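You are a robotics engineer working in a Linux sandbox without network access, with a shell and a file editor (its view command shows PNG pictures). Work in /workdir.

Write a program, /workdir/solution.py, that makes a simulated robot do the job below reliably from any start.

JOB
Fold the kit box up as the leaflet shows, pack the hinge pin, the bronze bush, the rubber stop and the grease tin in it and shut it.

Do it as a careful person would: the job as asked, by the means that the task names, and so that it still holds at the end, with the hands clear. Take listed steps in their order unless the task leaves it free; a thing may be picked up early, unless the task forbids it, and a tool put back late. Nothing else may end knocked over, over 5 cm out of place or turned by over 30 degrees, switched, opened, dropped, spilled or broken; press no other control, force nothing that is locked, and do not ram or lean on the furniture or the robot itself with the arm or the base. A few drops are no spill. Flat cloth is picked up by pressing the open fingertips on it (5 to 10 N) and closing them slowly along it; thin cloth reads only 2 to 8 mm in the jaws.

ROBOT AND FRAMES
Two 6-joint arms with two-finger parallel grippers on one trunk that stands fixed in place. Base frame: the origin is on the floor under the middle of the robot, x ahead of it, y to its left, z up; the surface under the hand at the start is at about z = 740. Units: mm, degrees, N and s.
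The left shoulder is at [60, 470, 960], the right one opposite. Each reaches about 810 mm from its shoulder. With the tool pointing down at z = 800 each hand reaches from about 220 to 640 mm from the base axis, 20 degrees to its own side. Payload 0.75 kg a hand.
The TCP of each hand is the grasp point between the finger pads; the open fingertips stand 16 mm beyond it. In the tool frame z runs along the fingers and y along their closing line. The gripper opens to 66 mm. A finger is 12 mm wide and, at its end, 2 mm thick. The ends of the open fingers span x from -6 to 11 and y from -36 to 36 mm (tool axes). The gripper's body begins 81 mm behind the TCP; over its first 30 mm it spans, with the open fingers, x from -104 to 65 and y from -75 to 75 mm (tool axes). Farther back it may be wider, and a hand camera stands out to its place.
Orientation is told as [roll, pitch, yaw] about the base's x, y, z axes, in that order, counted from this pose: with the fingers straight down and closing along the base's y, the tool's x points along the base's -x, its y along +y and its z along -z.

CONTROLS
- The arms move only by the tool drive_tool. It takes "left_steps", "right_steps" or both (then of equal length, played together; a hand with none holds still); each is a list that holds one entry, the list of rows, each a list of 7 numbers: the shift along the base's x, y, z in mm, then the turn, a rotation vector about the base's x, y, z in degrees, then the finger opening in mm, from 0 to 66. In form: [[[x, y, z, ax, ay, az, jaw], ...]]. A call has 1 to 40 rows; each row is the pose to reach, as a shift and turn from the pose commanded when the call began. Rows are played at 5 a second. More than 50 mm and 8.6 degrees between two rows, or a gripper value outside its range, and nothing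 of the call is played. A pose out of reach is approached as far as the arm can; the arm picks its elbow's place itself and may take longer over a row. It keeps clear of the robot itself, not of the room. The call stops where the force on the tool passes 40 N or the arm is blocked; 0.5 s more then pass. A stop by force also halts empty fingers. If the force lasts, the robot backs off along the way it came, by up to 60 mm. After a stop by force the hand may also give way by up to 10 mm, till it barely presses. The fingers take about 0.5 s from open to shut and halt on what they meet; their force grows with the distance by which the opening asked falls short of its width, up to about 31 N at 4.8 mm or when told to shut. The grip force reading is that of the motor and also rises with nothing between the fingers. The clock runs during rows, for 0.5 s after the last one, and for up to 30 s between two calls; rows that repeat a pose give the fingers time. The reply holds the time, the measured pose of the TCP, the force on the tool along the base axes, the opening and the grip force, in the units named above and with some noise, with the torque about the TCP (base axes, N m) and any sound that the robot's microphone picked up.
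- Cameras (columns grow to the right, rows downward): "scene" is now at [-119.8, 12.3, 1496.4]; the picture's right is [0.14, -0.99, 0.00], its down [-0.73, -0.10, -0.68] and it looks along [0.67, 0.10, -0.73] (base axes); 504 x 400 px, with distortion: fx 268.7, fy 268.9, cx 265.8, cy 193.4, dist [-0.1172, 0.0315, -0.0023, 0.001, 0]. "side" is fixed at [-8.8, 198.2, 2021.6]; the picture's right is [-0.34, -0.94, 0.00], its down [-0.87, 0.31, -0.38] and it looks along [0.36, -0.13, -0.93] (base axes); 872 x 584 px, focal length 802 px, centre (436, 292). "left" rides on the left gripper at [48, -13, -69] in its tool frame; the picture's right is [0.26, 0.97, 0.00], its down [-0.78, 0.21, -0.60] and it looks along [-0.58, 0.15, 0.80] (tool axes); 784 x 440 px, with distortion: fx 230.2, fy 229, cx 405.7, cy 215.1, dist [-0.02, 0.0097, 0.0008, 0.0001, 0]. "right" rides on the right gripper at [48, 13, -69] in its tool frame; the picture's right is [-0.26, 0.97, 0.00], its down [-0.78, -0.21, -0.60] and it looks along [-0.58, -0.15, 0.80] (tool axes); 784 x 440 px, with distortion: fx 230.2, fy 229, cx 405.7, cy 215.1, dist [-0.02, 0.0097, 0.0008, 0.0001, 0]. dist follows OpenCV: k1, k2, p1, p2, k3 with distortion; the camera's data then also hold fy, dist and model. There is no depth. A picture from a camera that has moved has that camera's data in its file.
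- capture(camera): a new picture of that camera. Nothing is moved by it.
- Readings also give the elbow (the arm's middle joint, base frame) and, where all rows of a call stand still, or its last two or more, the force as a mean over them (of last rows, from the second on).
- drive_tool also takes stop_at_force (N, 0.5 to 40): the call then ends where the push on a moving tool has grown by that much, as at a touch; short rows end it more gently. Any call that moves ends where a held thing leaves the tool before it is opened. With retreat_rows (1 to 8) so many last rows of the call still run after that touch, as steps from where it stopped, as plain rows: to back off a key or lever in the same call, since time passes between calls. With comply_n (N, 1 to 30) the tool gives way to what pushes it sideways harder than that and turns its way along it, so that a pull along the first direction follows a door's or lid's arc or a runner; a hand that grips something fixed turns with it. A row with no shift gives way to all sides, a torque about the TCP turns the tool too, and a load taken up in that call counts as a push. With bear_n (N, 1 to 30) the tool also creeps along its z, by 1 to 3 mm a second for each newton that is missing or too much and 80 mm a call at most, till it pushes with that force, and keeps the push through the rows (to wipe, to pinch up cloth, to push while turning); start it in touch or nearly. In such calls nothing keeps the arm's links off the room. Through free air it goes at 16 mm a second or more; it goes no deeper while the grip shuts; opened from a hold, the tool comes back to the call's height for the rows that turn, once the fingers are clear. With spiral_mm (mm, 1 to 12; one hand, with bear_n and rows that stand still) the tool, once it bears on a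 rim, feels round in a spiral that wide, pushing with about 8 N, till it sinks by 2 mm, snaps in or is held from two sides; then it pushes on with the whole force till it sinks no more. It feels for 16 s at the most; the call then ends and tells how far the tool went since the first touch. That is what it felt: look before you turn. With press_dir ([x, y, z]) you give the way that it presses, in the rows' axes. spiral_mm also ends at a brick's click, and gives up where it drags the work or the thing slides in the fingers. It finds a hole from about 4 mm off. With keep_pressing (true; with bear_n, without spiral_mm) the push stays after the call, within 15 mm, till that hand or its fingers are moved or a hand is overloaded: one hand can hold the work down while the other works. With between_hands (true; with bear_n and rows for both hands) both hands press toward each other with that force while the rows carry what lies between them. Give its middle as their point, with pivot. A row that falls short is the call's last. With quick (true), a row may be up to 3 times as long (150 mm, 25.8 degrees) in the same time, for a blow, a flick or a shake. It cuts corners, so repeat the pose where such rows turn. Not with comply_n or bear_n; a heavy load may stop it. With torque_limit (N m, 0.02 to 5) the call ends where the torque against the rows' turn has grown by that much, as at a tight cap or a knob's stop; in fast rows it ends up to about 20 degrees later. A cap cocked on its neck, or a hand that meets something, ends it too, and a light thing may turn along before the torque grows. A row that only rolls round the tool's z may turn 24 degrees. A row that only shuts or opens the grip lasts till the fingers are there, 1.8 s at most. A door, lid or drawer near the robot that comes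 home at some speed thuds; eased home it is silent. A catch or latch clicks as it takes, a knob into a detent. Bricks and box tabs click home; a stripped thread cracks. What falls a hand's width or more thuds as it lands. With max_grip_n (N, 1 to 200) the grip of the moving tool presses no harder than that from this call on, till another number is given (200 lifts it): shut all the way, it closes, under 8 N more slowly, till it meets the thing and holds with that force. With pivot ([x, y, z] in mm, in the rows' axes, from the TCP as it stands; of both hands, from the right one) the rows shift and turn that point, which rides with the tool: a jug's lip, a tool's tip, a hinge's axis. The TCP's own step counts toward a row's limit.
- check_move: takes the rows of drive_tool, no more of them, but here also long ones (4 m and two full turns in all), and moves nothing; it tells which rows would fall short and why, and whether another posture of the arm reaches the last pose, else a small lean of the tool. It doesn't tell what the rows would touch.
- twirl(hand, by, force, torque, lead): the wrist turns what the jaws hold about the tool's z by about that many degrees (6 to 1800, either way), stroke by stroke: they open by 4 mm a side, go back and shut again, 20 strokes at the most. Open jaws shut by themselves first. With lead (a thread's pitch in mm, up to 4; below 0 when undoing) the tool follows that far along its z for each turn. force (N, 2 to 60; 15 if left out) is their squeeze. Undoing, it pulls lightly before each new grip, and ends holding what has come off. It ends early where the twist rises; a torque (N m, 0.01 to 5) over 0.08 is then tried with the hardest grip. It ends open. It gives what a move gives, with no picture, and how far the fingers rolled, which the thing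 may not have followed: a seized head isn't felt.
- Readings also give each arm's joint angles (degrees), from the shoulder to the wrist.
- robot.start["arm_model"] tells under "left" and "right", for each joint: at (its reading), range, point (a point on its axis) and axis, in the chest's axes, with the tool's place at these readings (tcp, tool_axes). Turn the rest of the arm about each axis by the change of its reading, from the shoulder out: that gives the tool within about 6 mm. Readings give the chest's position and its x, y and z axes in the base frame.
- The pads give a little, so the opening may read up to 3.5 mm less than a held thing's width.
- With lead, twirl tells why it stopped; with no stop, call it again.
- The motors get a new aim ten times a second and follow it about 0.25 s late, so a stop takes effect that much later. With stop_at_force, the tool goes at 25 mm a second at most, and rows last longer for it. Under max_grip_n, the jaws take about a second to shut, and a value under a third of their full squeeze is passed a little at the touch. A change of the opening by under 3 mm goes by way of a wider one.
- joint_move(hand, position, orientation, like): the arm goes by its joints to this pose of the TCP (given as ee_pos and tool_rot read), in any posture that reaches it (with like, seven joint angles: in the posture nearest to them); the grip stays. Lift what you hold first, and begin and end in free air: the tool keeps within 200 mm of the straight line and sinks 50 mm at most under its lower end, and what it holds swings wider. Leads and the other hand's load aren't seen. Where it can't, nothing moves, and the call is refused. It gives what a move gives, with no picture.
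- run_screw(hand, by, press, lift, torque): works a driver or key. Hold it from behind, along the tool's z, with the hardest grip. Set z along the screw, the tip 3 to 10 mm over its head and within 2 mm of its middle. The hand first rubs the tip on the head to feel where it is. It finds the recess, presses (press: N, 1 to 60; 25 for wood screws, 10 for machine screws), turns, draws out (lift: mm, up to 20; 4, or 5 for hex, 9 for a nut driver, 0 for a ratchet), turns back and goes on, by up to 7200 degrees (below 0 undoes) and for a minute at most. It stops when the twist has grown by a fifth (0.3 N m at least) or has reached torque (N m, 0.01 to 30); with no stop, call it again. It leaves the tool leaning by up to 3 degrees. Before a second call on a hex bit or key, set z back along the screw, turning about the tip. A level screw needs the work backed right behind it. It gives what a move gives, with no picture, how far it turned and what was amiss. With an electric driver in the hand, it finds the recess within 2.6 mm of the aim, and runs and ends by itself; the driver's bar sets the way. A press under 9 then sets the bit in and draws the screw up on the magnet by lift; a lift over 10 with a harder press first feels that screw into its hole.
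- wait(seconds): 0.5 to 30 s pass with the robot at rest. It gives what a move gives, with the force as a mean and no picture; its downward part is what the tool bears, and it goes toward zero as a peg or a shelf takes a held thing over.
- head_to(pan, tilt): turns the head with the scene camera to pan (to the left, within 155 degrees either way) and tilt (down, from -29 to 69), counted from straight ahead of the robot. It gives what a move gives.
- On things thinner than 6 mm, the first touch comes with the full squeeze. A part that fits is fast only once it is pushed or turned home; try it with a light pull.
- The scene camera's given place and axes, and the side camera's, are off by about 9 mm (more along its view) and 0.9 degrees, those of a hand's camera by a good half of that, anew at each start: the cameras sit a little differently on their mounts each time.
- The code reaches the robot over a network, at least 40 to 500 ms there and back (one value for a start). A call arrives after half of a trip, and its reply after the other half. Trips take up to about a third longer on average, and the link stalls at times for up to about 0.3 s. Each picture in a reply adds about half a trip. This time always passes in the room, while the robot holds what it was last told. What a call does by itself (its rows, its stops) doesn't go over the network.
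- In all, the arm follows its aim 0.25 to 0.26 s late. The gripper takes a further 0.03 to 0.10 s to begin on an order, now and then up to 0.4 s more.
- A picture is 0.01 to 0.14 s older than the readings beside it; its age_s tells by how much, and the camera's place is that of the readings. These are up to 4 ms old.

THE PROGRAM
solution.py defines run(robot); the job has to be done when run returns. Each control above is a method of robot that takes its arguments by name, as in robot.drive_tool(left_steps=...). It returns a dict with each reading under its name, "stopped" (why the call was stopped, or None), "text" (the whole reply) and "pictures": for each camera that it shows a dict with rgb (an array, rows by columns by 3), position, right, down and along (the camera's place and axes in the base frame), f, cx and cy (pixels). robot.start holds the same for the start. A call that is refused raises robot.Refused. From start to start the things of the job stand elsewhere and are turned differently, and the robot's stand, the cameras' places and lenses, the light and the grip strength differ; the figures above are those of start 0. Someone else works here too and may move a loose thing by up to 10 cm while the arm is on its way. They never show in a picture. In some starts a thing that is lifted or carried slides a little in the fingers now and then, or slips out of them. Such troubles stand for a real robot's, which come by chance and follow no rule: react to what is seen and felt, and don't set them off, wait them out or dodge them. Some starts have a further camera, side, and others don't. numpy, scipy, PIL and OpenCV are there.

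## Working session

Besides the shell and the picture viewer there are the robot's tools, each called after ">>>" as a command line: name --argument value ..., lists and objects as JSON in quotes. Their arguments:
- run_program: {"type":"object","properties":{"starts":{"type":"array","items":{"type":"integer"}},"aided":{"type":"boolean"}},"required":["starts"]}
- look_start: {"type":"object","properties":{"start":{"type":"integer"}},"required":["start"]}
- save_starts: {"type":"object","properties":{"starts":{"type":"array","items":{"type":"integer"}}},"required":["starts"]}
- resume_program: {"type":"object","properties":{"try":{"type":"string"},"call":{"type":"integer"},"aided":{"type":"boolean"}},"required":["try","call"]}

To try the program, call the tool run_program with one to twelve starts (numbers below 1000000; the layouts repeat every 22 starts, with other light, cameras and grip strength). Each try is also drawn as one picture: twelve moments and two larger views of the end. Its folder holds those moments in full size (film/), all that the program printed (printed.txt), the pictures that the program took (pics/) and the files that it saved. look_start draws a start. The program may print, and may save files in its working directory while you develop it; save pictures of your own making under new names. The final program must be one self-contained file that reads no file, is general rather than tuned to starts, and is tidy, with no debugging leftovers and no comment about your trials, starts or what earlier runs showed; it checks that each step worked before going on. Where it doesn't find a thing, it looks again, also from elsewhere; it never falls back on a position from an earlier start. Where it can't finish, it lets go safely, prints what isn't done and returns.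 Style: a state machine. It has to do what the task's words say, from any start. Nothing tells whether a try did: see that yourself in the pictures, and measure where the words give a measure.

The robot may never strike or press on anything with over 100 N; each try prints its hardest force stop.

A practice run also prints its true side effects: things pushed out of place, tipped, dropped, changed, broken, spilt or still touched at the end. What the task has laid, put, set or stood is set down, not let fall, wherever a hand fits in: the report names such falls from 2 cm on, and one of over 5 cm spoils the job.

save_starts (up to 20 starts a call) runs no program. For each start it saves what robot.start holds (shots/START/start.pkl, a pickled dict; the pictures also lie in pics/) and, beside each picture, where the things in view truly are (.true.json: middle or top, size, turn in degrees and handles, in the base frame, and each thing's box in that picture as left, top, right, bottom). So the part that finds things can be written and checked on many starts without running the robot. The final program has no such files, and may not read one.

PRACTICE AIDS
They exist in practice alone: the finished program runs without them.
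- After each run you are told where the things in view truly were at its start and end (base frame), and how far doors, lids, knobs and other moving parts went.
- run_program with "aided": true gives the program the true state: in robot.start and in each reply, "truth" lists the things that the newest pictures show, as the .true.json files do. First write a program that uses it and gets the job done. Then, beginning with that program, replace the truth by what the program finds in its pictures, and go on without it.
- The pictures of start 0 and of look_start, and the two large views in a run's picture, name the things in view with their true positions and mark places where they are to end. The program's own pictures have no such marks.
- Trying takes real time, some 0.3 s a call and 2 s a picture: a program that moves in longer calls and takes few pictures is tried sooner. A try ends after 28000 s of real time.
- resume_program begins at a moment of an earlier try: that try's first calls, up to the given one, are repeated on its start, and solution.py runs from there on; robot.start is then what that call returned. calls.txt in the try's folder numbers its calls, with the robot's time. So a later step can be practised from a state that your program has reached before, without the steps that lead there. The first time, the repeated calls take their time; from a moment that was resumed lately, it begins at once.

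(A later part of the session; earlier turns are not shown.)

View /tmp/a.png

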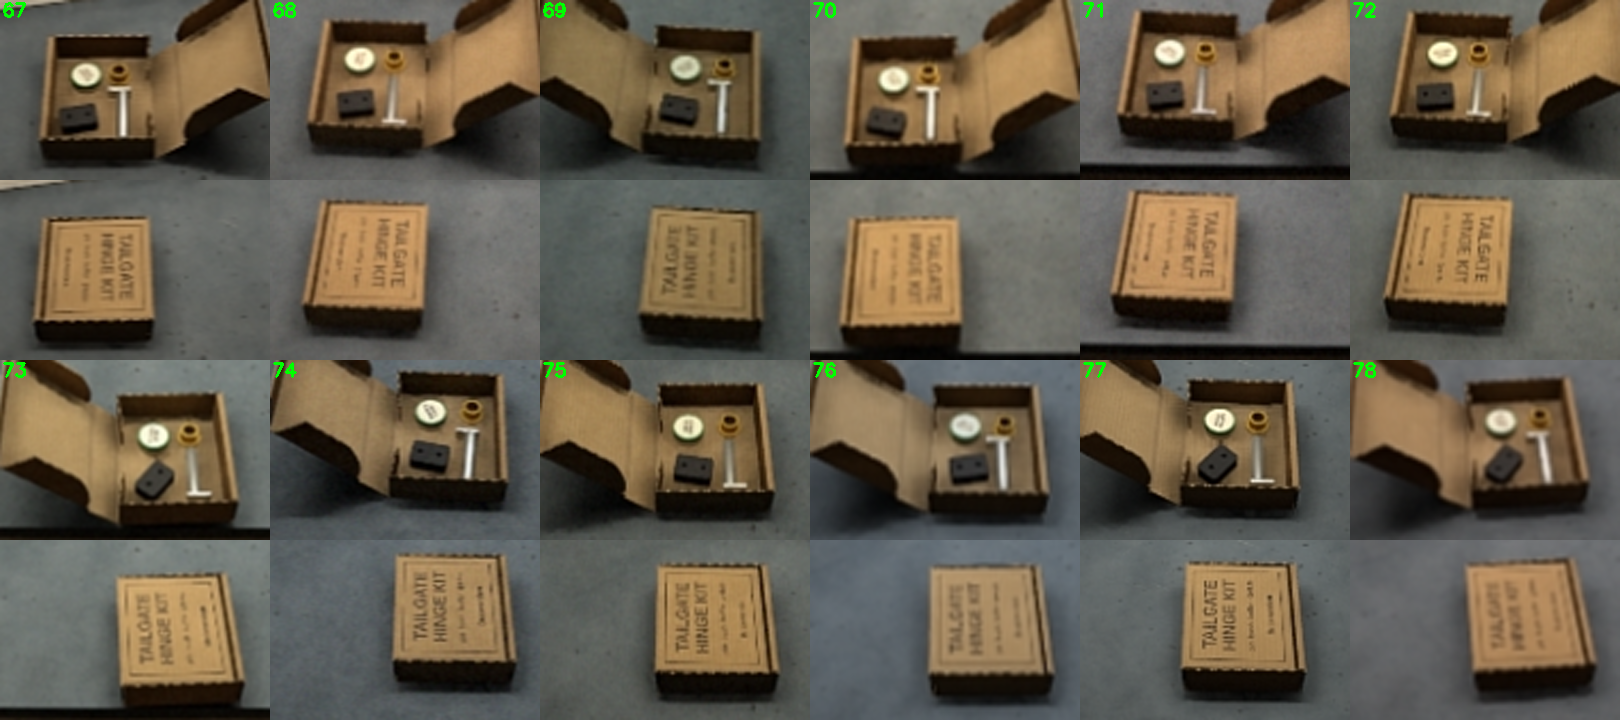

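```bash
cd /workdir && sed -n 520,1000p solution.py
```

```text
class Part:
    """A thing to pack.

    `tone` is a measure of colour that is higher on the `patches` of the part than around them; they look
    the same after a turn by `period`. `spot` is its place in the box: ahead of and to the left of the floor's middle."""

    def __init__(self, name, length, width, patches, period, tone, spot):
        self.name, self.length, self.width, self.spot = name, length, width, spot
        self.patches, self.period, self.tone = patches, period, tone
        self.middle, self.heading, self.packed, self.mistaken = None, 0.0, False, []

    def lose(self):
        """The part is not where it seemed to be."""
        self.mistaken.append(self.middle)
        self.middle = None

    def points(self):
        box = block((-self.length / 2, self.length / 2), (-self.width / 2, self.width / 2), (-8, 12), spacing=8)
        if self.length == self.width:
            box = box[np.hypot(box[:, 0], box[:, 1]) < self.width / 2 + 2]
        return box @ turn(UP * self.heading).T + self.middle

    def holds(self):
        """The headings across which the fingers can take it, each with the width they meet."""
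        if self.length == self.width:
            return [(heading, self.width) for heading in range(0, 360, 20)]
        return [(self.heading + by, width) for by, width in zip((0, 90, 180, 270), (self.width, self.length) * 2) if width < 56]


def warmth(red, blue):
    return 3 * np.maximum(red - 1.4 * blue, 0)


def kit_parts():
    """The tones take red and blue as multiples of the table's."""
    return [Part("hinge pin", 84, 18, [block((-38, 40), (-4.5, 4.5), (4, 4)), block((35, 43), (-14, 14), (8, 8))], 360,
                 lambda red, blue: 1.5 * np.log(np.maximum(blue - warmth(red, blue), 0.77)), (-24, -29)),
            Part("bronze bush", 34, 34, [np.vstack([ring(17, -8), ring(12.5, 10)])], 1,
                 lambda red, blue: 1.5 * np.clip((red - blue) / (red + blue + 0.15), 0.1, 1), (50, -30)),
            Part("rubber stop", 52, 34, [block((-25, 25), (-16, 16), (-10, 10))], 180,
                 lambda red, blue: -1.3 * np.log(np.clip(red + warmth(red, blue), 0.3, 1)), (-30, 23)),
            Part("grease tin", 46, 46, [ring(20.5, 10)], 1,
                 lambda red, blue: np.log(np.maximum(blue - warmth(red, blue), 0.95)), (40, 23))]


# ---------------------------------------------------------------- clearances

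PLINTH_FRONT, PLINTH_TOP = 180, 881
PLINTH = block((0, PLINTH_FRONT - 35), (-530, 530), (PLINTH_TOP, PLINTH_TOP), spacing=50)
FINGER_SECTIONS = ((16, (-1, 9.3), (0, 1.5)), (-22, (-14, 17), (3, 16)), (-45, (-21, 22), (5, 27)), (-78, (-33, 28), (5, 31)))


def finger_points():
    depth, widths, thickness = (np.array(column)[::-1] for column in zip(*FINGER_SECTIONS))
    return np.array([(x, np.interp(z, depth, y), z) for z in np.arange(16, -79, -4.0) for y in thickness.T
                     for x in np.linspace(*(np.interp(z, depth, w) for w in widths.T), 3)])


FINGER = finger_points()
HAND_BODY = np.vstack([block((-38, 22), (-75, 75), (-110, -81)), block((-104, -45), (-22, 22), (-138, -100)),
                       block((-22, 22), (-30, 30), (-218, -110)), block((38, 64), (-24, 24), (-90, -64))])


def hand_points(pose):
    """Points on the fingers and on the gripper's body, in the base frame."""
    finger = FINGER + vec(0, pose.jaw / 2, 0)
    return [points @ pose.axes.T + pose.tcp for points in (np.vstack([finger, finger * vec(1, -1, 1)]), HAND_BODY)]


def arm_pieces(arm):
    """Point clouds of the two fingers, the gripper's body, the forearm and the upper arm."""
    fingers, palm = hand_points(arm.pose)
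    joints, girth = arm.chain(arm.joints)[0], block(*[(-30, 30)] * 3, spacing=99)
    return [*np.split(fingers, 2), palm] + [np.vstack([girth + joints[a], girth + joints[b]]) for a, b in ((2, 4), (1, 2))]


def gap_to_plinth(pose):
    points = np.vstack(hand_points(pose))
    return np.maximum(points[:, 0] - PLINTH_FRONT, points[:, 2] - PLINTH_TOP).min()


def gaps_to_card(points, card):
    """The least distance of the points from each panel's surface."""
    gaps = {}
    for name, (matrix, shift) in card.frames().items():
        panel, local = PANELS[name], (points - shift) @ matrix
        outside = (local @ panel.normals.T - (panel.corners * panel.normals).sum(1)).max(1)
        gaps[name] = np.hypot(np.maximum(outside, 0), local[:, 2]).min() - HALF
    return gaps


def swung(arm, end, obstacles, load=0):
    """A track on which the wrist turns the way its joints allow, lifted over the obstacles.

    `load` is the radius of what the fingers hold."""
    start = arm.goal
    first, last = arm.solve(start), arm.solve(end)
    count = max(steps_between(start, end, 30, 6.5), int(np.ceil(np.abs(last - first).max() / 9)))
    track, lifts = [], []
    for part in np.arange(count + 1) / count:
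        pose = arm.pose_at(first + part * (last - first), end.jaw)
        off = start.tip + part * (end.tip - start.tip) - pose.tip
        pose = pose.shifted(vec(min(0, off[0]), 0, max(0, off[2])))
        points = np.vstack([*hand_points(pose), pose.tip + block((-load, load), (-load, load), (-min(load, 8), 0))])
        over = cdist(points[:, :2], obstacles[:, :2]) < 22
        margin = np.where(points[:, 2:] > pose.tip[2] + 30, 22, 14)
        track.append(pose)
        lifts.append(np.max((obstacles[:, 2] + margin - points[:, 2:]) * over, initial=0))
    lifted = [arm.eased(pose.shifted(UP * max(lifts[max(0, i - 1):i + 2]))) for i, pose in enumerate(track)]
    return straight(start, lifted + [end], 40)


# ---------------------------------------------------------------- seeing

FINGER_OUTLINE = (((14.6, 11.45, -10), (9.3, 0.4, 16)), ((9.3, 0, 16), (-1, 0, 16)), ((-1, 0, 16), (-13.05, 3.1, -20)))


class View:
    """A picture with its camera, whose place can be corrected."""

    def __init__(self, picture):
        self.picture = picture
        self.eye = np.array(picture["position"], float)
        axes = np.stack([picture[k] for k in ("right", "down", "along")], 1)
        self.axes = Rotation.from_matrix(axes).as_matrix()
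        self.doubt, self.nudged = vec(1, 1, 1, 0.2, 0.2, 0.2), np.zeros(6)
        self.rgb = cv2.GaussianBlur(np.asarray(picture["rgb"], np.float32), (0, 0), 0.7)
        self.light = self.rgb.mean(2)
        self.tan = self.rgb[..., 0] - self.rgb[..., 2]
        self.hue = self.tan / (self.light + 10)
        self.hidden = np.zeros(self.light.shape, np.float32)

    def nudge(self, by):
        self.eye, self.axes, self.nudged = self.eye + by[:3], turn(by[3:]) @ self.axes, self.nudged + by

    def without(self, pieces, margin):
        """A copy that leaves out what these point clouds hide, with a margin in pixels."""
        view, hidden = copy(self), np.zeros_like(self.hidden)
        for piece in pieces:
            pixels = self.project(piece[(piece - self.eye) @ self.axes[:, 2] > 5])
            if len(pixels) and np.linalg.norm(piece - self.eye, axis=1).min() > 16:
                cv2.fillConvexPoly(hidden, cv2.convexHull(pixels.round().astype(np.int32)), 1)
        view.hidden = self.hidden + cv2.dilate(hidden, np.ones((2 * margin + 1,) * 2))
        return view

    def project(self, points):
        c = self.picture
        local = (points - self.eye) @ self.axes
        depth = np.maximum(local[..., 2], 0.35 * np.hypot(local[..., 0], local[..., 1]) + 1e-6)
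        x, y = local[..., 0] / depth, local[..., 1] / depth
        k1, k2, p1, p2, k3 = c.get("dist", np.zeros(5))
        r = x * x + y * y
        bulge = 1 + r * (k1 + r * (k2 + r * k3))
        x, y = x * bulge + 2 * p1 * x * y + p2 * (r + 2 * x * x), y * bulge + p1 * (r + 2 * y * y) + 2 * p2 * x * y
        return np.stack([c["cx"] + c["f"] * x, c["cy"] + c.get("fy", c["f"]) * y], -1)

    def shows(self, pixels):
        return ((pixels > 2) & (pixels < vec(*self.light.shape[::-1]) - 3)).all(-1) & (sample(self.hidden, pixels) == 0)

    def across(self, points, along, outward):
        """Pixels of edge points and the unit normals of the edges in the picture."""
        pixels = self.project(points)
        tangent = self.project(points + 0.1 * along) - pixels
        normals = unit(tangent[:, ::-1] * vec(1, -1) + 1e-12)
        sense = ((self.project(points + 0.1 * outward) - pixels) * normals).sum(1)
        return pixels, normals * np.where(sense < 0, -1, 1)[:, None]

    def slopes(self, points, normals):
        """Pixels across each edge per mm that its point moves, and per unit that the camera is nudged."""
        pixels = self.project(points)
        per_mm = np.stack([((self.project(points + 0.1 * e) - pixels) * normals).sum(1) * 10 for e in np.eye(3)], 1)
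        return per_mm, -np.hstack([per_mm, np.cross(points - self.eye, per_mm) * RAD])

    def from_above(self, xs, ys, height):
        """The picture laid on a level plane, rows along x; also which cells it shows."""
        grid = np.stack(np.broadcast_arrays(xs[:, None], ys[None, :], height), -1)
        pixels = self.project(grid).astype(np.float32)
        return cv2.remap(self.rgb, pixels[..., 0], pixels[..., 1], cv2.INTER_LINEAR), self.shows(pixels)


def peaks(response, offsets, weight=1.0):
    """Sub-pixel offset and height of the best peak in each row."""
    inner = response[:, 1:-1]
    tops = (inner >= response[:, :-2]) & (inner >= response[:, 2:])
    score = (response * weight)[:, 1:-1] * tops
    best, rows = score.argmax(1) + 1, np.arange(len(response))
    a, b, c = response[rows, best - 1], response[rows, best], response[rows, best + 1]
    shift = np.clip(0.5 * (a - c) / (a - 2 * b + c - 1e-9), -1, 1)
    return offsets[best] + shift * (offsets[1] - offsets[0]), score.max(1)


def fit_flat(view, card, doubt, reaches):
    """Moves the camera until the flat card's outline fits. Gives the fit's information matrix or None."""
    points, outward, _ = card.edges()
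    beside = np.isfinite(card.hits(view.eye, points + 6 * outward)).any(0)
    points, outward = points[~beside], outward[~beside]
    points[:, 2] += np.where(((view.eye - points) * outward).sum(1) > 0, -HALF, HALF)
    along = np.cross(UP, outward)
    pixels, normals = view.across(points, along, outward)
    shown = view.shows(pixels)
    if shown.sum() < 40:
        return None
    lit = cv2.erode(view.light, np.ones((5, 5))) > 0.22 * np.percentile(view.light, 85)
    hue, axes = np.where(lit, cv2.blur(view.hue, (3, 3)), np.nan), view.axes

    def contrast(tilt):
        view.axes = turn(tilt) @ axes
        moved = view.project(points[shown])
        return np.nansum(np.clip(sample(hue, moved - 6 * normals[shown]) - sample(hue, moved + 6 * normals[shown]), -0.5, 0.5))

    tilt = max((axes @ vec(a, b, 0) for a, b in product(range(-6, 7), repeat=2)), key=contrast)
    view.axes = axes
    view.nudge(np.r_[0, 0, 0, tilt])
    for reach in reaches:
        pixels, normals = view.across(points, along, outward)
        offsets = np.arange(-reach - 3, reach + 3.1, 0.5)
        line = pixels[:, None] + normals[:, None] * offsets[:, None]
        tan, light, tint = (sample(image, line) for image in (view.tan, view.light, view.hue))
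        plain = (tint[:, :-12] - tint[:, 12:] > 0.25) & (light[:, 12:] > 0.25 * light[:, :-12])
        found, strength = peaks(tan[:, 5:-7] - tan[:, 7:-5], offsets[6:-6], plain)
        good = view.shows(pixels) & (strength > 4)
        if good.sum() < 40:
            return None
        slope, step, scale = view.slopes(points[good], normals[good])[1], np.zeros(6), reach
        for _ in range(6):
            weight = 1 / (1 + ((found[good] - slope @ step) / scale) ** 2)
            information = slope.T @ (slope * weight[:, None])
            step = np.linalg.solve(information + np.diag(doubt ** -2), slope.T @ (weight * found[good]) - view.nudged / doubt ** 2)
            scale = max(0.6, reach / 8, scale / 2)
        view.nudge(step)
    close = np.abs(found[good] - slope @ step) < 0.8
    return information if close.sum() > max(40, 0.7 * good.sum()) else None


def fit_mount(arm, pictures):
    """Shift and turn of the hand camera on its mount, from the open fingers in its pictures; with information."""
    view = View(dict(pictures[0], rgb=np.mean([p["rgb"] for p in pictures], 0)))
    view.eye, view.axes = arm.mount
    points, along = [], []
    for s in (1, -1):
        for ends in FINGER_OUTLINE:
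            a, b = (np.array(ends) + vec(0, 33, 0)) * vec(1, s, 1)
            points += [a + (b - a) * part for part in np.linspace(0.15, 0.85, 9)]
            along += [unit(b - a) * s] * 9
    points, along = np.array(points), np.array(along)
    outward = np.cross(unit(points - view.eye), along)
    normals = view.across(points, along, outward)[1]
    shifts = np.stack(np.meshgrid(*[np.arange(-18, 18.1, 1.2)] * 3), -1).reshape(-1, 1, 3)
    pixels, shade = view.project(points - shifts), np.log(np.clip(view.light, 10, 80))
    total = np.r_[shifts[(sample(shade, pixels + 4 * normals) - sample(shade, pixels - 4 * normals)).sum(1).argmax(), 0], 0, 0, 0]
    view.nudge(total)
    prior = vec(4, 4, 5, 0.3, 0.3, 0.3) ** -2
    for reach in (8, 5, 3, 3):
        pixels, normals = view.across(points, along, outward)
        offsets = np.arange(-reach - 1, reach + 1.1, 0.5)
        light = sample(view.light, pixels[:, None] + normals[:, None] * offsets[:, None])
        found = peaks(light[:, 4:] - light[:, :-4], offsets[2:-2])[0]
        slope, step = view.slopes(points, normals)[1], np.zeros(6)
        for scale in (reach, 2, 1):
            weight = 1 / (1 + ((found - slope @ step) / scale) ** 2)
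            information = slope.T @ (slope * weight[:, None]) + np.diag(prior)
            step = np.linalg.solve(information, slope.T @ (weight * found) - prior * total)
        view.nudge(step)
        total += step
    return total, information


def hand_view(arm, picture):
    """The view of a hand camera, placed as well as the arm's errors are known."""
    view = View(picture)
    axes = view.axes @ Rotation.from_matrix(arm.mount[1]).as_matrix().T
    view.joints = arm.solve(Pose(view.eye + axes @ (TIP - arm.mount[0]), axes, 0))
    tcp, true_axes = arm.chain(arm.true_joints(view.joints))[2:]
    view.eye = tcp + true_axes @ (arm.mount[0] + arm.mount_error[:3])
    view.axes = true_axes @ turn(arm.mount_error[3:]) @ axes.T @ view.axes
    return view


ERROR_DOUBT = vec(1, 1, 1, 2, 2, 2, 0.01, 0.2, 0.2, 0.25, 0.25, 0.25, 0.01, 0.1, 0.15, 0.5, 0.5, 0.5)


def calibrate(arms, pictures, card):
    """Finds both arms' errors and the card's place from hand pictures of the flat card.

    Gives the number of pictures that fitted for each arm."""
    size = 24 * len(arms) + 3
    fixed, pull, rows, counts = np.zeros((size, size)), np.zeros(size), [], []
    fixed[-3:, -3:] = np.diag(vec(20, 20, 3) ** -2)
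    for index, arm in enumerate(arms):
        joints, mount = slice(24 * index, 24 * index + 18), slice(24 * index + 18, 24 * index + 24)
        fixed[joints, joints] = np.diag(ERROR_DOUBT ** -2)
        pull[joints] = -arm.errors / ERROR_DOUBT ** 2
        arm.mount_error, fixed[mount, mount] = fit_mount(arm, pictures[arm])
        counts.append(0)
        for picture in pictures[arm]:
            view = hand_view(arm, picture)
            eye, axes = view.eye, view.axes
            information = fit_flat(view, card, vec(15, 15, 15, 3, 3, 3), (20, 10, 5, 3, 3))
            if information is None:
                continue
            points, spins, _, tool = arm.chain(arm.true_joints(view.joints))
            slope = np.zeros((6, size))
            slope[:, joints] = np.vstack([np.cross(spins, eye - points).T * RAD, spins.T]) @ arm.error_basis(view.joints)
            slope[:, mount] = np.kron(np.eye(2), tool)
            slope[0, -3] = slope[1, -2] = -1
            slope[:, -1] = -np.r_[np.cross(UP, eye - card.at(0, 0, 0)) * RAD, UP]
            spread = np.linalg.inv(information + 1e-4 * np.eye(6)) + np.diag(vec(0.7, 0.7, 0.5, 0.15, 0.15, 0.15) ** 2)
            rows.append((slope, np.r_[view.eye - eye, rotvec(view.axes @ axes.T)], np.linalg.inv(spread)))
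            counts[-1] += 1
    trust = np.ones(len(rows))
    for _ in range(5):
        found = np.linalg.solve(fixed + sum(t * a.T @ w @ a for t, (a, _, w) in zip(trust, rows)),
                                pull + sum(t * a.T @ w @ b for t, (a, b, w) in zip(trust, rows)))
        trust = [1 / (1 + (a @ found - b) @ w @ (a @ found - b) / 20) for a, b, w in rows]
    for index, arm in enumerate(arms):
        arm.errors = arm.errors + found[24 * index:24 * index + 18]
        arm.mount_error = arm.mount_error + found[24 * index + 18:24 * index + 24]
    card.state[:3] += found[-3:]
    return counts


# ---------------------------------------------------------------- following the card

EDGE_PARENT = np.array([list(PANELS).index(panel.parent or "floor") for panel in PANELS.values()])[EDGE_OWNER]
Sighting = namedtuple("Sighting", "card evidence sure")


def dot(a, b):
    return (a * b).sum(-1)


def brightness(normals):
    """Logarithm of the light that card facing these ways gets from above."""
    return np.log(np.interp(normals[:, 2], (-1, 0, 1), (0.15, 0.35, 1)))


class Contours:
    """The card's edges that a view should show, each against the table or against lighter or darker card."""

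    def __init__(self, view, card):
        points, outward, faces = card.edges()
        sight, along = unit(points - view.eye), np.cross(faces, outward)
        inside_seen = dot(faces, sight) < 0
        faces = (faces * np.where(inside_seen, 1, -1)[:, None])[np.searchsorted(EDGE_OWNER, np.arange(len(PANELS)))]
        beside = unit(np.cross(along, sight))
        beside *= np.sign(dot(beside, outward))[:, None]
        beyond = card.hits(view.eye, np.vstack([points + by * beside for by in (-3, 1, 5)]))
        inner, close, outer = np.where(np.isfinite(beyond).any(0), beyond.argmin(0), -1).reshape(3, -1)
        face, cut, behind = brightness(faces[inner]), brightness(outward) - 0.3, brightness(faces[outer])
        far_rim = (dot(outward, sight) < 0) & ((outer < 0) | (np.abs(cut - behind) > np.abs(cut - face)))
        ridge = EDGE_CREASED & (outer == EDGE_PARENT)
        points = points + HALF * np.select([ridge[:, None], EDGE_CREASED[:, None], far_rim[:, None]],
                                           [faces[inner] + faces[outer], 1.3 * beside, -faces[inner]], faces[inner])
        pixels, normals = view.across(points, along, beside)
        shown = ((inner == EDGE_OWNER) | (EDGE_CREASED & (inner == EDGE_PARENT))) & (close == outer)
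        shown &= (outer < 0) | ((np.abs(face - behind) > 0.4) & np.where(ridge, ~inside_seen, beyond.min(0)[-len(points):] > 0))
        shown &= view.shows(pixels)
        self.view, self.owner, self.points = view, EDGE_OWNER[shown], points[shown]
        self.pixels, self.normals = pixels[shown], normals[shown]
        self.sense = np.where(outer < 0, 0, np.sign(face - behind))[shown, None]
        shadowed = (outer >= 0) & (outward[:, 2] < -0.7)
        spacing = np.linalg.norm(view.project(points + 4 * along) - pixels, axis=1)
        self.weight = (np.minimum(1, spacing / 3) * np.where(shadowed, 0.3, 1))[shown]

    def profiles(self, offsets, apart):
        """Across each edge: the contrast between samples `apart` places apart, and a value that falls at the edge."""
        line = self.pixels[:, None] + self.normals[:, None] * offsets[:, None]
        tan, light = sample(self.view.tan, line), sample(self.view.light, line) + 10
        inside, outside = light[:, :-apart], light[:, apart:]
        against_table = tan[:, :-apart] / inside - tan[:, apart:] / np.maximum(inside, outside)
        return np.where(self.sense, self.sense * np.log(inside / outside), against_table), np.where(self.sense, self.sense * light, tan)

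    def support(self):
        """From 0 to 1, how plainly the picture shows each edge."""
        return np.clip(self.profiles(vec(-2.5, -1.2, 2.5, 1.2), 2)[0] / vec(0.4, 0.3), 0, 1).mean(1)

    def offsets(self, reach):
        """Pixels from each edge to where the picture has it, and the weight of that find."""
        offsets = np.arange(-reach - 2, reach + 2.1, 0.5)
        contrast, value = self.profiles(offsets, 8)
        found, strength = peaks(value[:, 3:-5] - value[:, 5:-3], offsets[4:-4], (contrast > 0.2) / (1 + (offsets[4:-4] / reach) ** 2))
        return found, self.weight * (strength > 2)


def evidence(views, card, expected=0.45):
    """For each view and panel, by how much the support for its edges exceeds what is `expected`."""
    return np.array([np.bincount(contours.owner, contours.weight * (contours.support() - expected), len(PANELS))
                     for contours in (Contours(view, card) for view in views)])


def refine(views, card, reaches):
    """Fits the card's place, its free creases and slightly also the cameras to the edges found within `reaches` mm."""
    size, start = len(card.state), card.state.copy()
    doubt = np.r_[15, 15, 3, [4 if card.is_free(crease) else 1e-6 for crease in CREASES], np.concatenate([view.doubt for view in views])]
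    for reach in reaches:
        slopes, found, weights, spans = [], [], [], []
        for index, view in enumerate(views):
            contours = Contours(view, card)
            span = max(2, round(reach * view.picture["f"] / np.linalg.norm(card.at(0, 0, 0) - view.eye)))
            per_mm, per_nudge = view.slopes(contours.points, contours.normals)
            slope = np.zeros((len(per_mm), len(doubt)))
            slope[:, :size] = dot(card.motions(contours.points, contours.owner), per_mm).T
            slope[:, size + 6 * index:][:, :6] = per_nudge
            for column, values in zip((slopes, found, weights, spans), (slope, *contours.offsets(span), [span] * len(slope))):
                column.append(values)
        slope, found, weight, span = map(np.concatenate, (slopes, found, weights, spans))
        moved, step = np.concatenate([card.state - start] + [view.nudged for view in views]), np.zeros(len(doubt))
        for scale in (1, 0.5, 0.3, 0.3):
            weighted = slope.T * weight / (1 + ((found - slope @ step) / (scale * span)) ** 2) ** 2
            step = np.linalg.solve(weighted @ slope + np.diag(doubt ** -2), weighted @ found - moved / doubt ** 2)
        card.state += step[:size] * (doubt[:size] > 1)
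        for view, nudge in zip(views, step[size:].reshape(-1, 6)):
            view.nudge(nudge)


def scan(views, card, crease):
    """The card with this crease at the angle that the views bear out best."""
    angles = np.r_[card[crease], -62 if "ear" in crease else 2:125:4.0]
    options = [card.folded({crease: angle}) for angle in angles]
    options = options[:1] + [option for option in options[1:] if option.edges()[0][:, 2].min() > TABLE - 2]
    return max(options, key=lambda option: evidence(views, option).sum() - min(4, abs(option[crease] - card[crease]) / 5))


def track(views, guess):
    """The card as the views show it, starting from a guess."""
    card = guess.folded()
    for view in views:
        view.nudge(-view.nudged)
    refine(views, card, (16, 8, 4, 2))
    for _ in range(2):
        fitted = card.state
        for index, crease in enumerate(CREASES, 1):
            if guess.is_free(crease) and np.minimum(evidence(views, card, 0.7)[:, index], 0).sum() < -2:
                card = scan(views, card, crease)
        if (card.state == fitted).all():
            break
        refine(views, card, (4, 2))
    return Sighting(card, evidence(views, card).sum(), evidence(views, card, 0.75).sum() > 0)


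# ---------------------------------------------------------------- finding things

def cast(view, points, height):
    """Where the sight lines through the points meet a level plane."""
    return (view.eye + (points - view.eye) * (height - view.eye[2]) / (points[:, 2:] - view.eye[2]))[:, :2]


def find_card(view, shapes):
    """Moves each of the cards to where it best explains the tan patch on the table, and gives the best."""
    xs, ys = np.arange(-150, 1000, 5.0), np.arange(-750, 750, 5.0)
    rgb, shown = view.from_above(xs, ys, TABLE + 3)
    tan = rgb[..., 0] - rgb[..., 2]
    low, high = np.percentile(tan[(xs > 250) & (xs < 650)][:, np.abs(ys) < 450], (30, 96))
    tan = np.where(shown, np.clip((tan - low) / (high - low + 1e-6), 0, 1), 0.4).astype(np.float32)
    best = (-np.inf, None)
    for card in shapes:
        inside = np.zeros((137, 137), np.float32)
        for name, (matrix, shift) in card.frames().items():
            corners = cast(view, PANELS[name].corners @ matrix.T + shift, TABLE + 3) - card.state[:2]
            cv2.fillConvexPoly(inside, np.round((corners[:, ::-1] + 340) / 5 * 16).astype(np.int32), 1, shift=4)
        rim = cv2.dilate(inside, np.ones((9, 9))) - inside
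        score = cv2.matchTemplate(tan, inside / inside.sum() - rim / rim.sum(), cv2.TM_CCORR)
        row, column = np.unravel_index(score.argmax(), score.shape)
        if score.max() > best[0]:
            best = (score.max(), card.moved((xs[row] + 340, ys[column] + 340, card.state[2])))
    return best[1]


def table_colour(view):
    grid = block((330, 640), (-480, 480), (TABLE, TABLE), spacing=12)
    pixels = view.project(grid)
    columns, rows = pixels[view.shows(pixels)].astype(int).T
    hue = view.hue[rows, columns]
    return np.median(view.rgb[rows, columns][hue <= np.median(hue)], 0) if len(hue) else vec(100, 100, 100)


def paper(rgb, cell):
    """The cells that belong to a large white sheet; `rgb` is in multiples of the table's colour."""
    sheet = np.zeros(rgb.shape[:2], np.uint8)
    for white in cv2.findContours((rgb.min(2) > 1.45).astype(np.uint8), cv2.RETR_EXTERNAL, cv2.CHAIN_APPROX_SIMPLE)[0]:
```

```bash
cd /workdir && sed -n 1000,1480p solution.py
```

```text
    for white in cv2.findContours((rgb.min(2) > 1.45).astype(np.uint8), cv2.RETR_EXTERNAL, cv2.CHAIN_APPROX_SIMPLE)[0]:
        if cv2.contourArea(white) * cell ** 2 > 6000:
            for thickness in (-1, int(16 / cell)):
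                cv2.drawContours(sheet, [white], 0, 1, thickness)
    return sheet > 0


def find_leaflet(view):
    """Points on the leaflet, which leans back from its foot."""
    xs, ys = np.arange(450, 1100, 4.0), np.arange(-700, 700, 4.0)
    sheet = paper(view.from_above(xs, ys, TABLE)[0] / table_colour(view), 4)
    foot = np.stack(np.broadcast_arrays(xs[sheet.argmax(0)], ys, TABLE), 1)[sheet.any(0)][::4]
    return np.vstack([foot + height * vec(0.53, 0, 1) for height in range(0, 260, 15)])


def relative_colours(view, xs, ys, height):
    """Red and blue on a level plane as multiples of the table's there; NaN on the robot, on the leaflet and off the table."""
    rgb, shown = view.from_above(xs, ys, height)
    rgb, cell = rgb / table_colour(view), xs[1] - xs[0]
    ground = cv2.medianBlur(np.where(shown, np.minimum(100 * rgb.mean(2), 115), 100).astype(np.uint8), int(85 / cell) | 1)
    ground[paper(rgb, cell)] = 0
    ground = np.where(shown & (ground > 30), cv2.dilate(ground, np.ones((int(45 / cell),) * 2)) / 100, np.nan)
    return rgb[..., 0] / ground, rgb[..., 2] / ground


def probes(view, part, middle, heading):
    """Pairs of places just inside and outside the outlines of a part's patches, as offsets from its middle."""
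    pairs = []
    for patch, count in zip(part.patches, (28, 14)):
        outline = cast(view, patch @ turn(UP * heading).T + middle, middle[2]) - middle[:2]
        corners = cv2.convexHull(outline.astype(np.float32))[:, 0]
        sides = np.roll(corners, -1, 0) - corners
        ways = np.r_[0, np.cumsum(np.linalg.norm(sides, axis=1))]
        ways = np.interp((np.arange(count) + 0.5) / count, ways / ways[-1], np.arange(len(ways)))
        corners, sides = corners[ways.astype(int)], sides[ways.astype(int)]
        points, normals = corners + ways[:, None] % 1 * sides, unit(sides)[:, ::-1] * (1, -1)
        pairs += zip(points - 4 * normals, points + 5 * normals)
    return np.array(pairs)


def match_part(view, part, around, reach, cell, doubted=()):
    """The best match of a part's outline within `reach` of a place: how good it is (up to 1), middle and heading.

    A match counts less at the `doubted` places."""
    pad = int(66 / cell)
    xs, ys = (middle + cell * np.arange(-span // cell - pad, span // cell + pad + 1) for middle, span in zip(around, reach))
    tone = part.tone(*relative_colours(view, xs, ys, around[2])).astype(np.float32) / 0.3
    xs, ys = xs[pad:-pad], ys[pad:-pad]
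    tones = np.lib.stride_tricks.sliding_window_view(tone, (len(xs), len(ys)))
    headings, scores = np.arange(0, part.period, 3.0 * cell), []
    for heading in headings:
        pairs = pad + np.clip(np.round(probes(view, part, around, heading) / cell), -pad, pad).astype(int)
        scores.append(sum(np.nan_to_num(np.tanh(tones[tuple(inner)] - tones[tuple(outer)])) for inner, outer in pairs) / len(pairs))
    scores = np.array(scores)
    for x, y, _ in doubted:
        scores[:, np.hypot(xs[:, None] - x, ys - y) < part.length / 2] -= 0.2
    best = np.unravel_index(scores.argmax(), scores.shape)
    top = np.argwhere(scores >= scores[best] - 0.04)
    top = top[np.abs(top - best)[:, 1:].max(1) * cell < 12]
    heading = np.angle(np.exp(2j * RAD * headings[top[:, 0]]).sum(), deg=True) / 2
    return scores[best], vec(xs[top[:, 1]].mean(), ys[top[:, 2]].mean(), around[2]), heading


def find_part(view, part, around, reach, doubted=()):
    score, middle, _ = match_part(view, part, vec(*around[:2], TABLE + PART_MIDDLE), reach, 3.0, doubted)
    fine, middle, heading = match_part(view, part, middle, (15, 15), 1.5)
    return (score + fine) / 2, middle, heading


# ---------------------------------------------------------------- folding moves

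CREASE_TORQUE = 1.0
U, V = vec(1, 0, 0), vec(0, 1, 0)


def ray(degrees):
    return vec(cos(degrees), sin(degrees))


class Stance:
    """Poses of a hand whose fingers close across a crease, told by distance from the crease and height.

    `camera` is the hand camera's side in card coordinates; the fingers point `lean` degrees away from it."""

    def __init__(self, card, panel, along, camera, lean):
        self.card, self.panel, self.camera, self.lean = card, PANELS[panel], camera, lean
        self.origin, self.outward = self.panel.crease + along * np.abs(self.panel.axis), self.panel.way

    def pose(self, out, height, roll=0, jaw=66, finger=0, along=0, push=(0, 0)):
        """`finger` is 1 to place the outer fingertip, -1 the inner one. A roll above 0 lowers the outer finger."""
        outward, camera = self.card.axes @ self.outward, self.card.axes @ self.camera
        down = -UP * cos(roll) - outward * sin(roll)
        tip = self.card.at(*self.origin) + out * outward + (max(height, 1) + 5 * abs(sin(self.lean))) * UP + along * camera
        return Pose(tip - finger * jaw / 2 * (outward * cos(roll) - UP * sin(roll)),
                    tool_axes(down * cos(self.lean) - camera * sin(self.lean), camera), jaw, push[0] * outward + push[1] * UP)

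    def place(self, pose, finger=0):
        """Distance from the crease, height and way along the crease of a fingertip."""
        outward, closing = self.card.axes @ self.outward, pose.axes[:, 1]
        tip = pose.tip + finger * np.sign(closing @ outward) * closing * pose.jaw / 2 - self.card.at(*self.origin)
        return vec(tip @ outward, tip[2] - 5 * abs(sin(self.lean)), tip @ self.card.axes @ self.camera)


def pressing(card, u, v, heading, tilt, spin):
    """Shut fingers on the card, the hand leaning toward `heading` (0: away from the robot, 90: toward the lid)."""
    frame = turn(UP * heading) @ turn([0, tilt, 0]) @ turn(UP * spin)
    return Pose(card.at(u, v, 4 + 5 * sin(tilt) * abs(cos(spin))), tool_axes(card.axes @ -frame[:, 2], card.axes @ frame[:, 0]), 0)


def grasping(middle, heading, lean, roll, jaw):
    """Fingers on both sides of a part's middle, closing across `heading`, their ends just over what it lies on."""
    frame = turn(UP * heading) @ turn([roll, 0, 0]) @ turn([0, lean, 0])
    height = 4 + 5 * abs(sin(lean)) + jaw / 2 * abs(sin(roll)) - PART_MIDDLE
    return Pose(middle + frame[:, 2] * height / frame[2, 2], tool_axes(-frame[:, 2], frame[:, 0]), jaw)


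def fold_path(stance, angles, roll):
    """The outer finger carries the panel's free edge round its crease."""
    panel, poses = stance.panel, []
    for angle in angles:
        bite = np.interp(angle, (25, 80, 110), (12, 15, 11))
        tip = vec(0, HALF) + panel.depth * ray(angle) + HALF * ray(angle - 90) - bite * ray(max(angle, 85 - roll))
        force = CREASE_TORQUE * panel.width * min(1, (angle - 20) / 90) / (panel.depth - bite)
        poses.append(stance.pose(*tip, roll, 66, 1, push=force * ray(angle + 90)))
    return poses


def ear_path(stance, first, last):
    """The outer fingertip sweeps an ear round its crease, low down, so that the side wall hardly gives way."""
    poses = [stance.pose(np.interp(first, (-45, -15), (58, 44)), 16, 3, 66, 1, np.interp(first, (-45, -15), (29, 36)))]
    for angle in (min(first, -15), -15, 5, 25, 45, 70, 95, 120, 140, last, last):
        out, along = vec(1, 0) + 44 * ray(90 + angle) + (2 + 5 * sin(angle)) * ray(angle)
        pose = stance.pose(out, 16, np.interp(angle, (30, 120), (3, -14)), np.interp(angle, (0, 45, 95, 140), (62, 36, 26, 0)), 1, along)
        poses.append(pose.pushing(-1.2 * stance.card.axes @ (stance.outward * cos(angle) + stance.camera * sin(angle))))
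    return poses


def lid_point(back, lid, lever=143):
    return vec(0, HALF) + 49 * ray(back) + lever * ray(back + lid)


def flap_grip(stance, back, lid, flap, pull=0, jaw=0):
    """The fingers clamped on the flap's edge, pulling the lid taut."""
    slope = back + lid + flap
    return stance.pose(*(lid_point(back, lid) + 25 * ray(slope)), 90 - slope, jaw, push=pull * ray(back + lid + 15))


def flap_approach(stance, back, lid, flap):
    """The fingers scoop the flap off the table, or else come at it edge on, and clamp it."""
    grip = flap_grip(stance, back, lid, max(flap, 54 - back - lid))
    if back + lid < 6:
        return [stance.pose(out, height, 36, jaw, 1) for out, height, jaw in ((240, 3, 50), (221, 3, 50), (210, 14, 25))] + [grip]
    return [grip.shifted(-30 * grip.axes[:, 2]).with_jaw(66), grip.with_jaw(66), grip]


def hoist_path(stance, start):
    """The fingers swing the lid up by its flap till the back wall stands."""
    return [flap_grip(stance, back, 8, flap, 4) for back, flap in ((12, 40), (30, 30), (48, 20), (64, 8), (78, -4), (90, -15))
            if back > min(start, 80)]


def flap_path(stance):
    """They come halfway back down and fold the flap in."""
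    return [flap_grip(stance, *row) for row in ((75, 4, 10, 2), (60, 2, 30, 1), (45, 0, 60), (42, 0, 85), (40, 0, 108))]


def lid_push(stance, back, lid, lever=52, push=(0, 0)):
    """The inner fingertip on the lid's back; the outer one is on the back wall once that stands."""
    tip = lid_point(back, lid, lever) + 2 * ray(back + lid - 90)
    span = tip - (2, 36) if back >= 90 else 66 * ray(110)
    return stance.pose(*tip, np.arctan2(span[1], -span[0]) / RAD, min(66, np.linalg.norm(span)), -1, push=push)


def flap_push(stance, lid, flap, push=(0, 0)):
    """The shut fingers, coming from the front wall's side, on the back of the flap."""
    out, height = lid_point(90, lid) + 25 * ray(90 + lid + flap) + 2.5 * ray(lid + flap)
    return stance.pose(-153 - out, height, 55, 0, push=push)


def roll_pose(stance, front, rim, inner, lever, roll, wall=None, push=(0, 0)):
    """The inner finger on the inner wall, `lever` from its crease; the outer one behind a front wall at `wall` degrees."""
    slope = front + rim + inner
    edge = vec(0, HALF) + 49 * ray(front) + 7 * ray(front + rim) + 45.5 * ray(slope) + HALF * ray(slope - 90)
    tip = edge - (45.5 - lever) * ray(max(slope, 113 - roll))
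    jaw = 0 if wall is None else (HALF - (tip - (0, HALF)) @ ray(wall - 90)) / (ray(-roll) @ ray(wall - 90))
    return stance.pose(*tip, roll, jaw, -1, push=push)


def raise_path(stance):
    """The shut fingers get under the inner wall's edge and carry the front wall up."""
    return [stance.pose(112, 2.5, 35, 0), stance.pose(99, 3, 35, 0)] + [
        roll_pose(stance, front, 15, inner, 32, 35, None, (-1.2, lift)) for front, inner, lift in (
            (0, 13, 2), (3, 37, 2), (18, 49, 1), (42, 49, 0), (62, 45, 0), (77, 40, -1), (88, 36, -1))]


def brake_path(stance):
    """The fingers clamp the inner wall and the rim flat and turn them, so that only the rim's crease can fold."""
    return [stance.pose(*(vec(0, HALF) + 46 * ray(front)), roll, 0, push=(0, -down)) for front, roll, down in (
        (48, 35, 0), (45, 20, 5), (38, 10, 8), (30, 0, 8), (22, -10, 8), (15, -20, 8), (12, -28, 8))]


def roll_path(stance):
    """The outer finger stands the front wall up; the inner one rolls the inner wall over and drags it down."""
    return [stance.pose(*(vec(0, HALF) + 36 * ray(front) + 2 * ray(front - 90)), 35, 66, 1, push=(-inward, 0))
            for front, inward in ((15, 0), (40, 1), (65, 2), (88, 3))] + [
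        stance.pose(2, height, roll, jaw, 1, push=(-2, -down)) for height, roll, jaw, down in (
            (36, 35, 38, 2), (33, 25, 36, 5), (29, 15, 33, 6), (21, 7, 32, 4), (15, 0, 27, 2))]


def lock_path(stance):
    """The fingers squeeze the double wall, rock it outward to lift its tabs over the floor and inward to seat them."""
    return [stance.pose(2, height, roll, max(jaw, 9), 1, push=(-1, -down)).with_jaw(jaw) for height, roll, jaw, down in (
        (11, 0, 26, 2), (10, 4, 18, 2), (10, 8, 0, 2), (10, 12, 0, 2), (10, 0, 0, 3), (10, -6, 0, 6), (10, -12, 0, 6))]


# ---------------------------------------------------------------- the job

def leaning(arm, heading, tilt, spin=0.0):
    """Tool axes leaning `tilt` from upright toward `heading` (0: to the other arm, 90: away from the robot)."""
    s = arm.side
    return turn(UP * s * (heading - 90)) @ turn([0, -tilt, 0]) @ DOWNWARD @ turn(UP * s * spin)


def watching(arm):
    return Pose(vec(390, 225 * arm.side, 940), leaning(arm, 12, 56, 180), 66)


def aside(arm):
    return Pose(vec(310, 490 * arm.side, 980), leaning(arm, 70, 0), 66)


FRONT_RAISED = {"front": 42, "rim": 4, "inner": 29}
RIM_CREASED = {"front": 22, "rim": 52, "inner": 20}
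HELD_BY_TABS = {"rim": 81, "inner": 98, "near front ear": 90, "far front ear": 90}
FRONT_LOCKED = {"front": 89.5, "near side": 90, "far side": 90, **HELD_BY_TABS}
FRONT_SPRUNG = {"front": 46, "rim": 56, "inner": 35}
BACK_RAISED = [{"back": back, "lid": 0.1, "flap": 52} for back in (39, 42, 45)]
LID_SHUT = {**dict.fromkeys(CREASES, 90), **FRONT_LOCKED, "back": 87.6, "lid": 94, "flap": 87}
LID_AJAR = {"back": 84, "lid": 80, "flap": 90}
LID_SPRUNG = {"back": 52, "lid": 35, "flap": 55}

Carry = namedtuple("Carry", "arm pick put width")
Load = namedtuple("Load", "part arm origin")


class Job:
    def __init__(self, robot):
        self.robot, self.body, self.parts = robot, Body(robot), kit_parts()
        self.card = self.leaflet = self.scene_error = self.lid_arm = self.front_arm = None
        self.card_seen = self.seen_shut = False

    @property
    def locked(self):
        return bool(self.card.fixed) and self.card["front"] > 70

    @property
    def loose_parts(self):
        return [part for part in self.parts if not part.packed]

    @property
    def missing_parts(self):
        return [part for part in self.parts if part.middle is None]

    def in_box(self, point):
        return self.locked and (np.abs(self.card.local(point)[:2]) < (88, 72)).all()

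    # ------------------------------------------------------------ looking

    def picture(self, camera):
        picture = self.robot.capture(camera=camera)["pictures"][camera]
        return picture

    def view(self, arm=None):
        """A new view of that arm's camera, or else of the scene camera."""
        view = hand_view(arm, self.picture(arm.name)) if arm else View(self.picture("scene"))
        if not arm:
            view.nudge(self.scene_error)
            view.doubt, view.nudged = vec(0.7, 0.7, 0.7, 0.01, 0.01, 0.01), np.zeros(6)
        return view.without([PLINTH, *arm_pieces(self.body.left), *arm_pieces(self.body.right)], 3)

    def tour(self, arm):
        """Pictures of the flat card from widely different postures of an arm."""
        pictures = []
        for ahead, across, height, *lean in ((-60, 170, 150, 35, 0, 0), (50, 170, 120, -10, 20, 0), (0, 200, 80, 0, 30, 0),
                                             (-30, 60, 110, 10, 30, -80), (-120, 100, 110, 60, 15, 0), (10, 90, 130, 40, 20, 70)):
            pose = Pose(self.card.at(0, 64, 0) + vec(ahead, across * arm.side, height), leaning(arm, *lean), 66)
            for _ in range(15):
                if arm.room(pose) < 5:
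                    pose = pose.shifted(15 * unit((arm.shoulder - pose.tip) * LEVEL))
            self.swing({arm: pose})
            arm.learn_lag(0.25)
            pictures.append(self.picture(arm.name))
        self.swing({arm: watching(arm)})
        pictures.append(self.picture(arm.name))
        self.swing({arm: aside(arm)})
        return pictures

    def survey(self):
        """Finds the flat card and uses it to measure the errors of the arms and cameras."""
        arms = self.body.arms
        for arm in arms:
            self.body.go(arm, aside(arm))
        self.robot.head_to(pan=0, tilt=52 if self.card is None else 58)
        shapes = [Card(420, 0, yaw, hand) for hand in (1, -1) for yaw in range(-88, 90, 4)]
        scene = View(self.picture("scene"))
        self.card, self.leaflet = find_card(scene, shapes), find_leaflet(scene)
        pictures = {arm: self.tour(arm) for arm in arms}
        scene = View(self.picture("scene"))
        if np.abs(find_card(scene, shapes).surface() - self.card.surface()).mean() > 6:
            raise Trouble("the card has moved")
        counts = [calibrate(arms, pictures, self.card) for _ in range(2)][-1]
        for arm in arms:
            arm.goal = arm.pose.with_jaw(66)
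        if min(counts) < 4 or fit_flat(scene, self.card, vec(14, 9, 14, 1, 1, 1), (5, 3, 2, 2)) is None:
            raise Trouble("the card was not seen well enough")
        self.scene_error, self.leaflet = scene.nudged, find_leaflet(scene)
        self.lid_arm, self.front_arm = arms[::self.card.hand]

    def look(self, arms, expected=()):
        """Finds the card's place and folds from the scene camera and these arms' cameras; gives the views.

        `expected` lists the likely changes of the folds."""
        views, card = [self.view()] + [self.view(arm) for arm in arms], self.card
        guesses = [card.folded(angles) for angles in (*expected, {})]
        sightings = [track(views, guess) for guess in guesses]
        if not any(sighting.sure for sighting in sightings):
            for guess in guesses:
                shapes = [guess.moved(guess.state[:3] + UP * by) for by in range(-44, 45, 4)]
                sightings.append(track(views, find_card(views[0], shapes)))
        best = max(sightings, key=lambda sighting: sighting.evidence)
        for part in self.parts:
            if part.packed:
                part.middle = best.card.at(*card.local(part.middle))
        card.state, self.card_seen = best.card.state, best.evidence > 0
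        return views

    def spot(self, part, views, least, reach=130, trust=0):
        """Notes where the views show a part, near its last place if that is known; tells whether they do.

        `trust` is added to the score of a find right at the last place."""
        if part.middle is None:
            regions = [(0, (480, 0), (255, 620), part.mistaken), (0, self.card.state[:2], (75, 60), part.mistaken)]
        else:
            regions = [(0, part.middle, (reach, reach))]
        if trust:
            regions.append((trust, part.middle, (9, 9)))
        best = -np.inf
        for view, (bonus, *region) in product([view.without(self.card.walls(), 1) for view in views], regions):
            score, middle, heading = find_part(view, part, *region)
            score += bonus + 0.15 * self.in_box(middle)
            if score > max(best, least):
                part.middle, part.heading = middle, heading
            best = max(best, score)
        return best > least

    def search(self):
        """Looks for missing parts, again with the arms out of the way, and then from over the box and the table."""
        views = [self.view()]
        self.swing({arm: aside(arm) for arm in self.body.arms})
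        views.append(self.view())
        if all([self.spot(part, views, 0.7) for part in self.missing_parts]):
            return
        for arm in self.body.arms:
            views.append(self.view(arm))
            for ahead, across in ((320, 330), (410, 60), (520, 330)):
                self.swing({arm: arm.eased(Pose(vec(ahead, across * arm.side, 950), leaning(arm, 20, 15), 66))})
                views.append(self.view(arm))
            self.swing({arm: aside(arm)})
        for part in self.missing_parts:
            if not self.spot(part, views, 0.6):
                part.mistaken.clear()

    # ------------------------------------------------------------ getting about

    def other(self, arm):
        return self.body.left if arm is self.body.right else self.body.right

    def arm_for(self, panel):
        return self.lid_arm if PANELS[panel].crease[1] > 0 else self.front_arm

    def own_side(self, arm):
        """The way to the arm's end of the card, in card coordinates."""
        return V if arm is self.lid_arm else -V

    def part_points(self, but=None):
        return np.vstack([UP] + [part.points() for part in self.parts if part.middle is not None and part is not but])

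    def swing(self, goals):
        held = self.body.load and self.body.load.part
        obstacles = np.vstack([self.card.surface(), self.part_points(but=held), self.leaflet])
        obstacles = obstacles[obstacles[:, 2] > TABLE + 15]
        self.body.play({arm: swung(arm, pose, obstacles, held.length / 2 if held else 0) for arm, pose in goals.items()})

    def watch(self, expected):
        """Takes both hands clear and looks at the card from both its ends."""
        if self.scene_error is None:
            return
        self.swing({arm: watching(arm) for arm in self.body.arms})
        for arm in self.body.arms:
            self.body.go(arm, arm.goal)
        views = self.look(self.body.arms, expected)
        for part in self.loose_parts:
            if part.middle is not None:
                self.spot(part, views, 0.7)
        self.seen_shut = self.card["back"] > 70 and self.looks_shut(views)
        if not self.card_seen:
            raise Trouble("the box was not recognised")

    def standoff(self, arm, pose):
        back = self.card.axes @ self.own_side(arm) * 50
        return arm.eased(pose.pushing().shifted(back + UP * max(0, TABLE + 100 - pose.tip[2])))

    def come_near(self, goals):
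        """Brings hands over the poses where they are to work and looks at the card from there."""
        self.swing({arm: self.standoff(arm, pose) for arm, pose in goals.items()})
        for arm in goals:
            arm.learn_lag(0.3)
        place = self.card.state[:3]
        self.look(goals)
        if np.abs((self.card.state[:3] - place) * vec(1, 1, 3)).max() > 15:
            raise Trouble("the box has moved")

    def descend(self, arm, pose, gap=0):
        """Comes down on a pose from above and stops `gap` over it."""
        pose = pose.pushing().shifted(UP * gap)
        self.body.move(arm, [arm.eased(pose.shifted(UP * max(0, TABLE + 75 - pose.tip[2]))), pose])
        self.body.settle(arm)

    def withdraw(self, *arms):
        tracks = {}
        for arm in arms:
            free = arm.pose.with_jaw(arm.goal.jaw)
            above = arm.eased(free.shifted(UP * max(20, TABLE + 75 - free.tip[2])))
            tracks[arm] = straight(arm.goal, [free, above, self.standoff(arm, above)], 20)
        self.body.play(tracks)

    def let_go(self):
        """Puts back what is carried, eases the grips and draws the hands back along their fingers."""
        body, load = self.body, self.body.load
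        if load and load.arm.opening > LEAST_HOLD:
            self.swing({load.arm: load.origin.shifted(12 * UP)})
            self.set_down(load.origin)
        elif load:
            body.load = load.part.middle = None
        for arm in body.arms:
            pose = arm.pose.with_jaw(min(66, arm.opening + 12))
            body.move(arm, [pose, pose, pose, arm.eased(pose.shifted(10 * UP - 60 * pose.axes[:, 2]))], step=12, max_grip_n=200)

    def stance(self, arm, panel, along, camera, path, least=0):
        """The stance with the least lean from which the arm reaches all of `path(stance)`."""
        for room, lean in product((6, 0), range(least, 43, 2)):
            stance = Stance(self.card, panel, along, camera, lean)
            if min(arm.room(pose) for pose in path(stance)) > room:
                return stance
        raise Trouble(f"the {panel} is out of reach")

    # ------------------------------------------------------------ holding and shifting the card

    def holding(self, arm, u, v, tilt=35):
        side = self.own_side(arm)[1]
        return arm.eased(pressing(self.card, u, v, 90 * side, tilt, 90 * side))

    def holding_inside(self, arm):
        """A steep pose that presses on the box's floor, or else on the broadest part that lies there."""
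        part = max(self.parts, key=lambda part: (part.packed, part.width))
        if part.packed:
            return self.holding(arm, *self.card.local(part.middle)[:2], 22).shifted(2 * PART_MIDDLE * UP)
        return self.holding(arm, 0, 10, 22)

    def steadying(self, arm, u, v, path, angles=()):
        """A pose that presses on the card near (u, v), clear of its raised panels and of the other hand's path."""
        side, card = self.own_side(arm)[1], self.card.folded(angles)
        worker = cKDTree(np.vstack([points for pose in path for points in hand_points(pose)]))
        best = (-np.inf, None)
        for du, dv, heading, tilt in product((-20, 0, 20), (-25, 0, 25), (70, 90, 110), (20, 28, 35, 42)):
            pose = pressing(card, u + du, v + dv, heading * side, tilt, 90 * side)
            points = np.vstack(hand_points(pose))
            raised = gaps_to_card(points[points[:, 2] > TABLE + 20], card).values()
            clear = min(worker.query(points, distance_upper_bound=40)[0].min() - 10, *raised, 3 * arm.room(pose), 14)
            score = clear - np.hypot(du, dv) / 10 - abs(heading - 90) / 30 - tilt / 30
            best = max(best, (score, pose), key=lambda entry: entry[0])
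```

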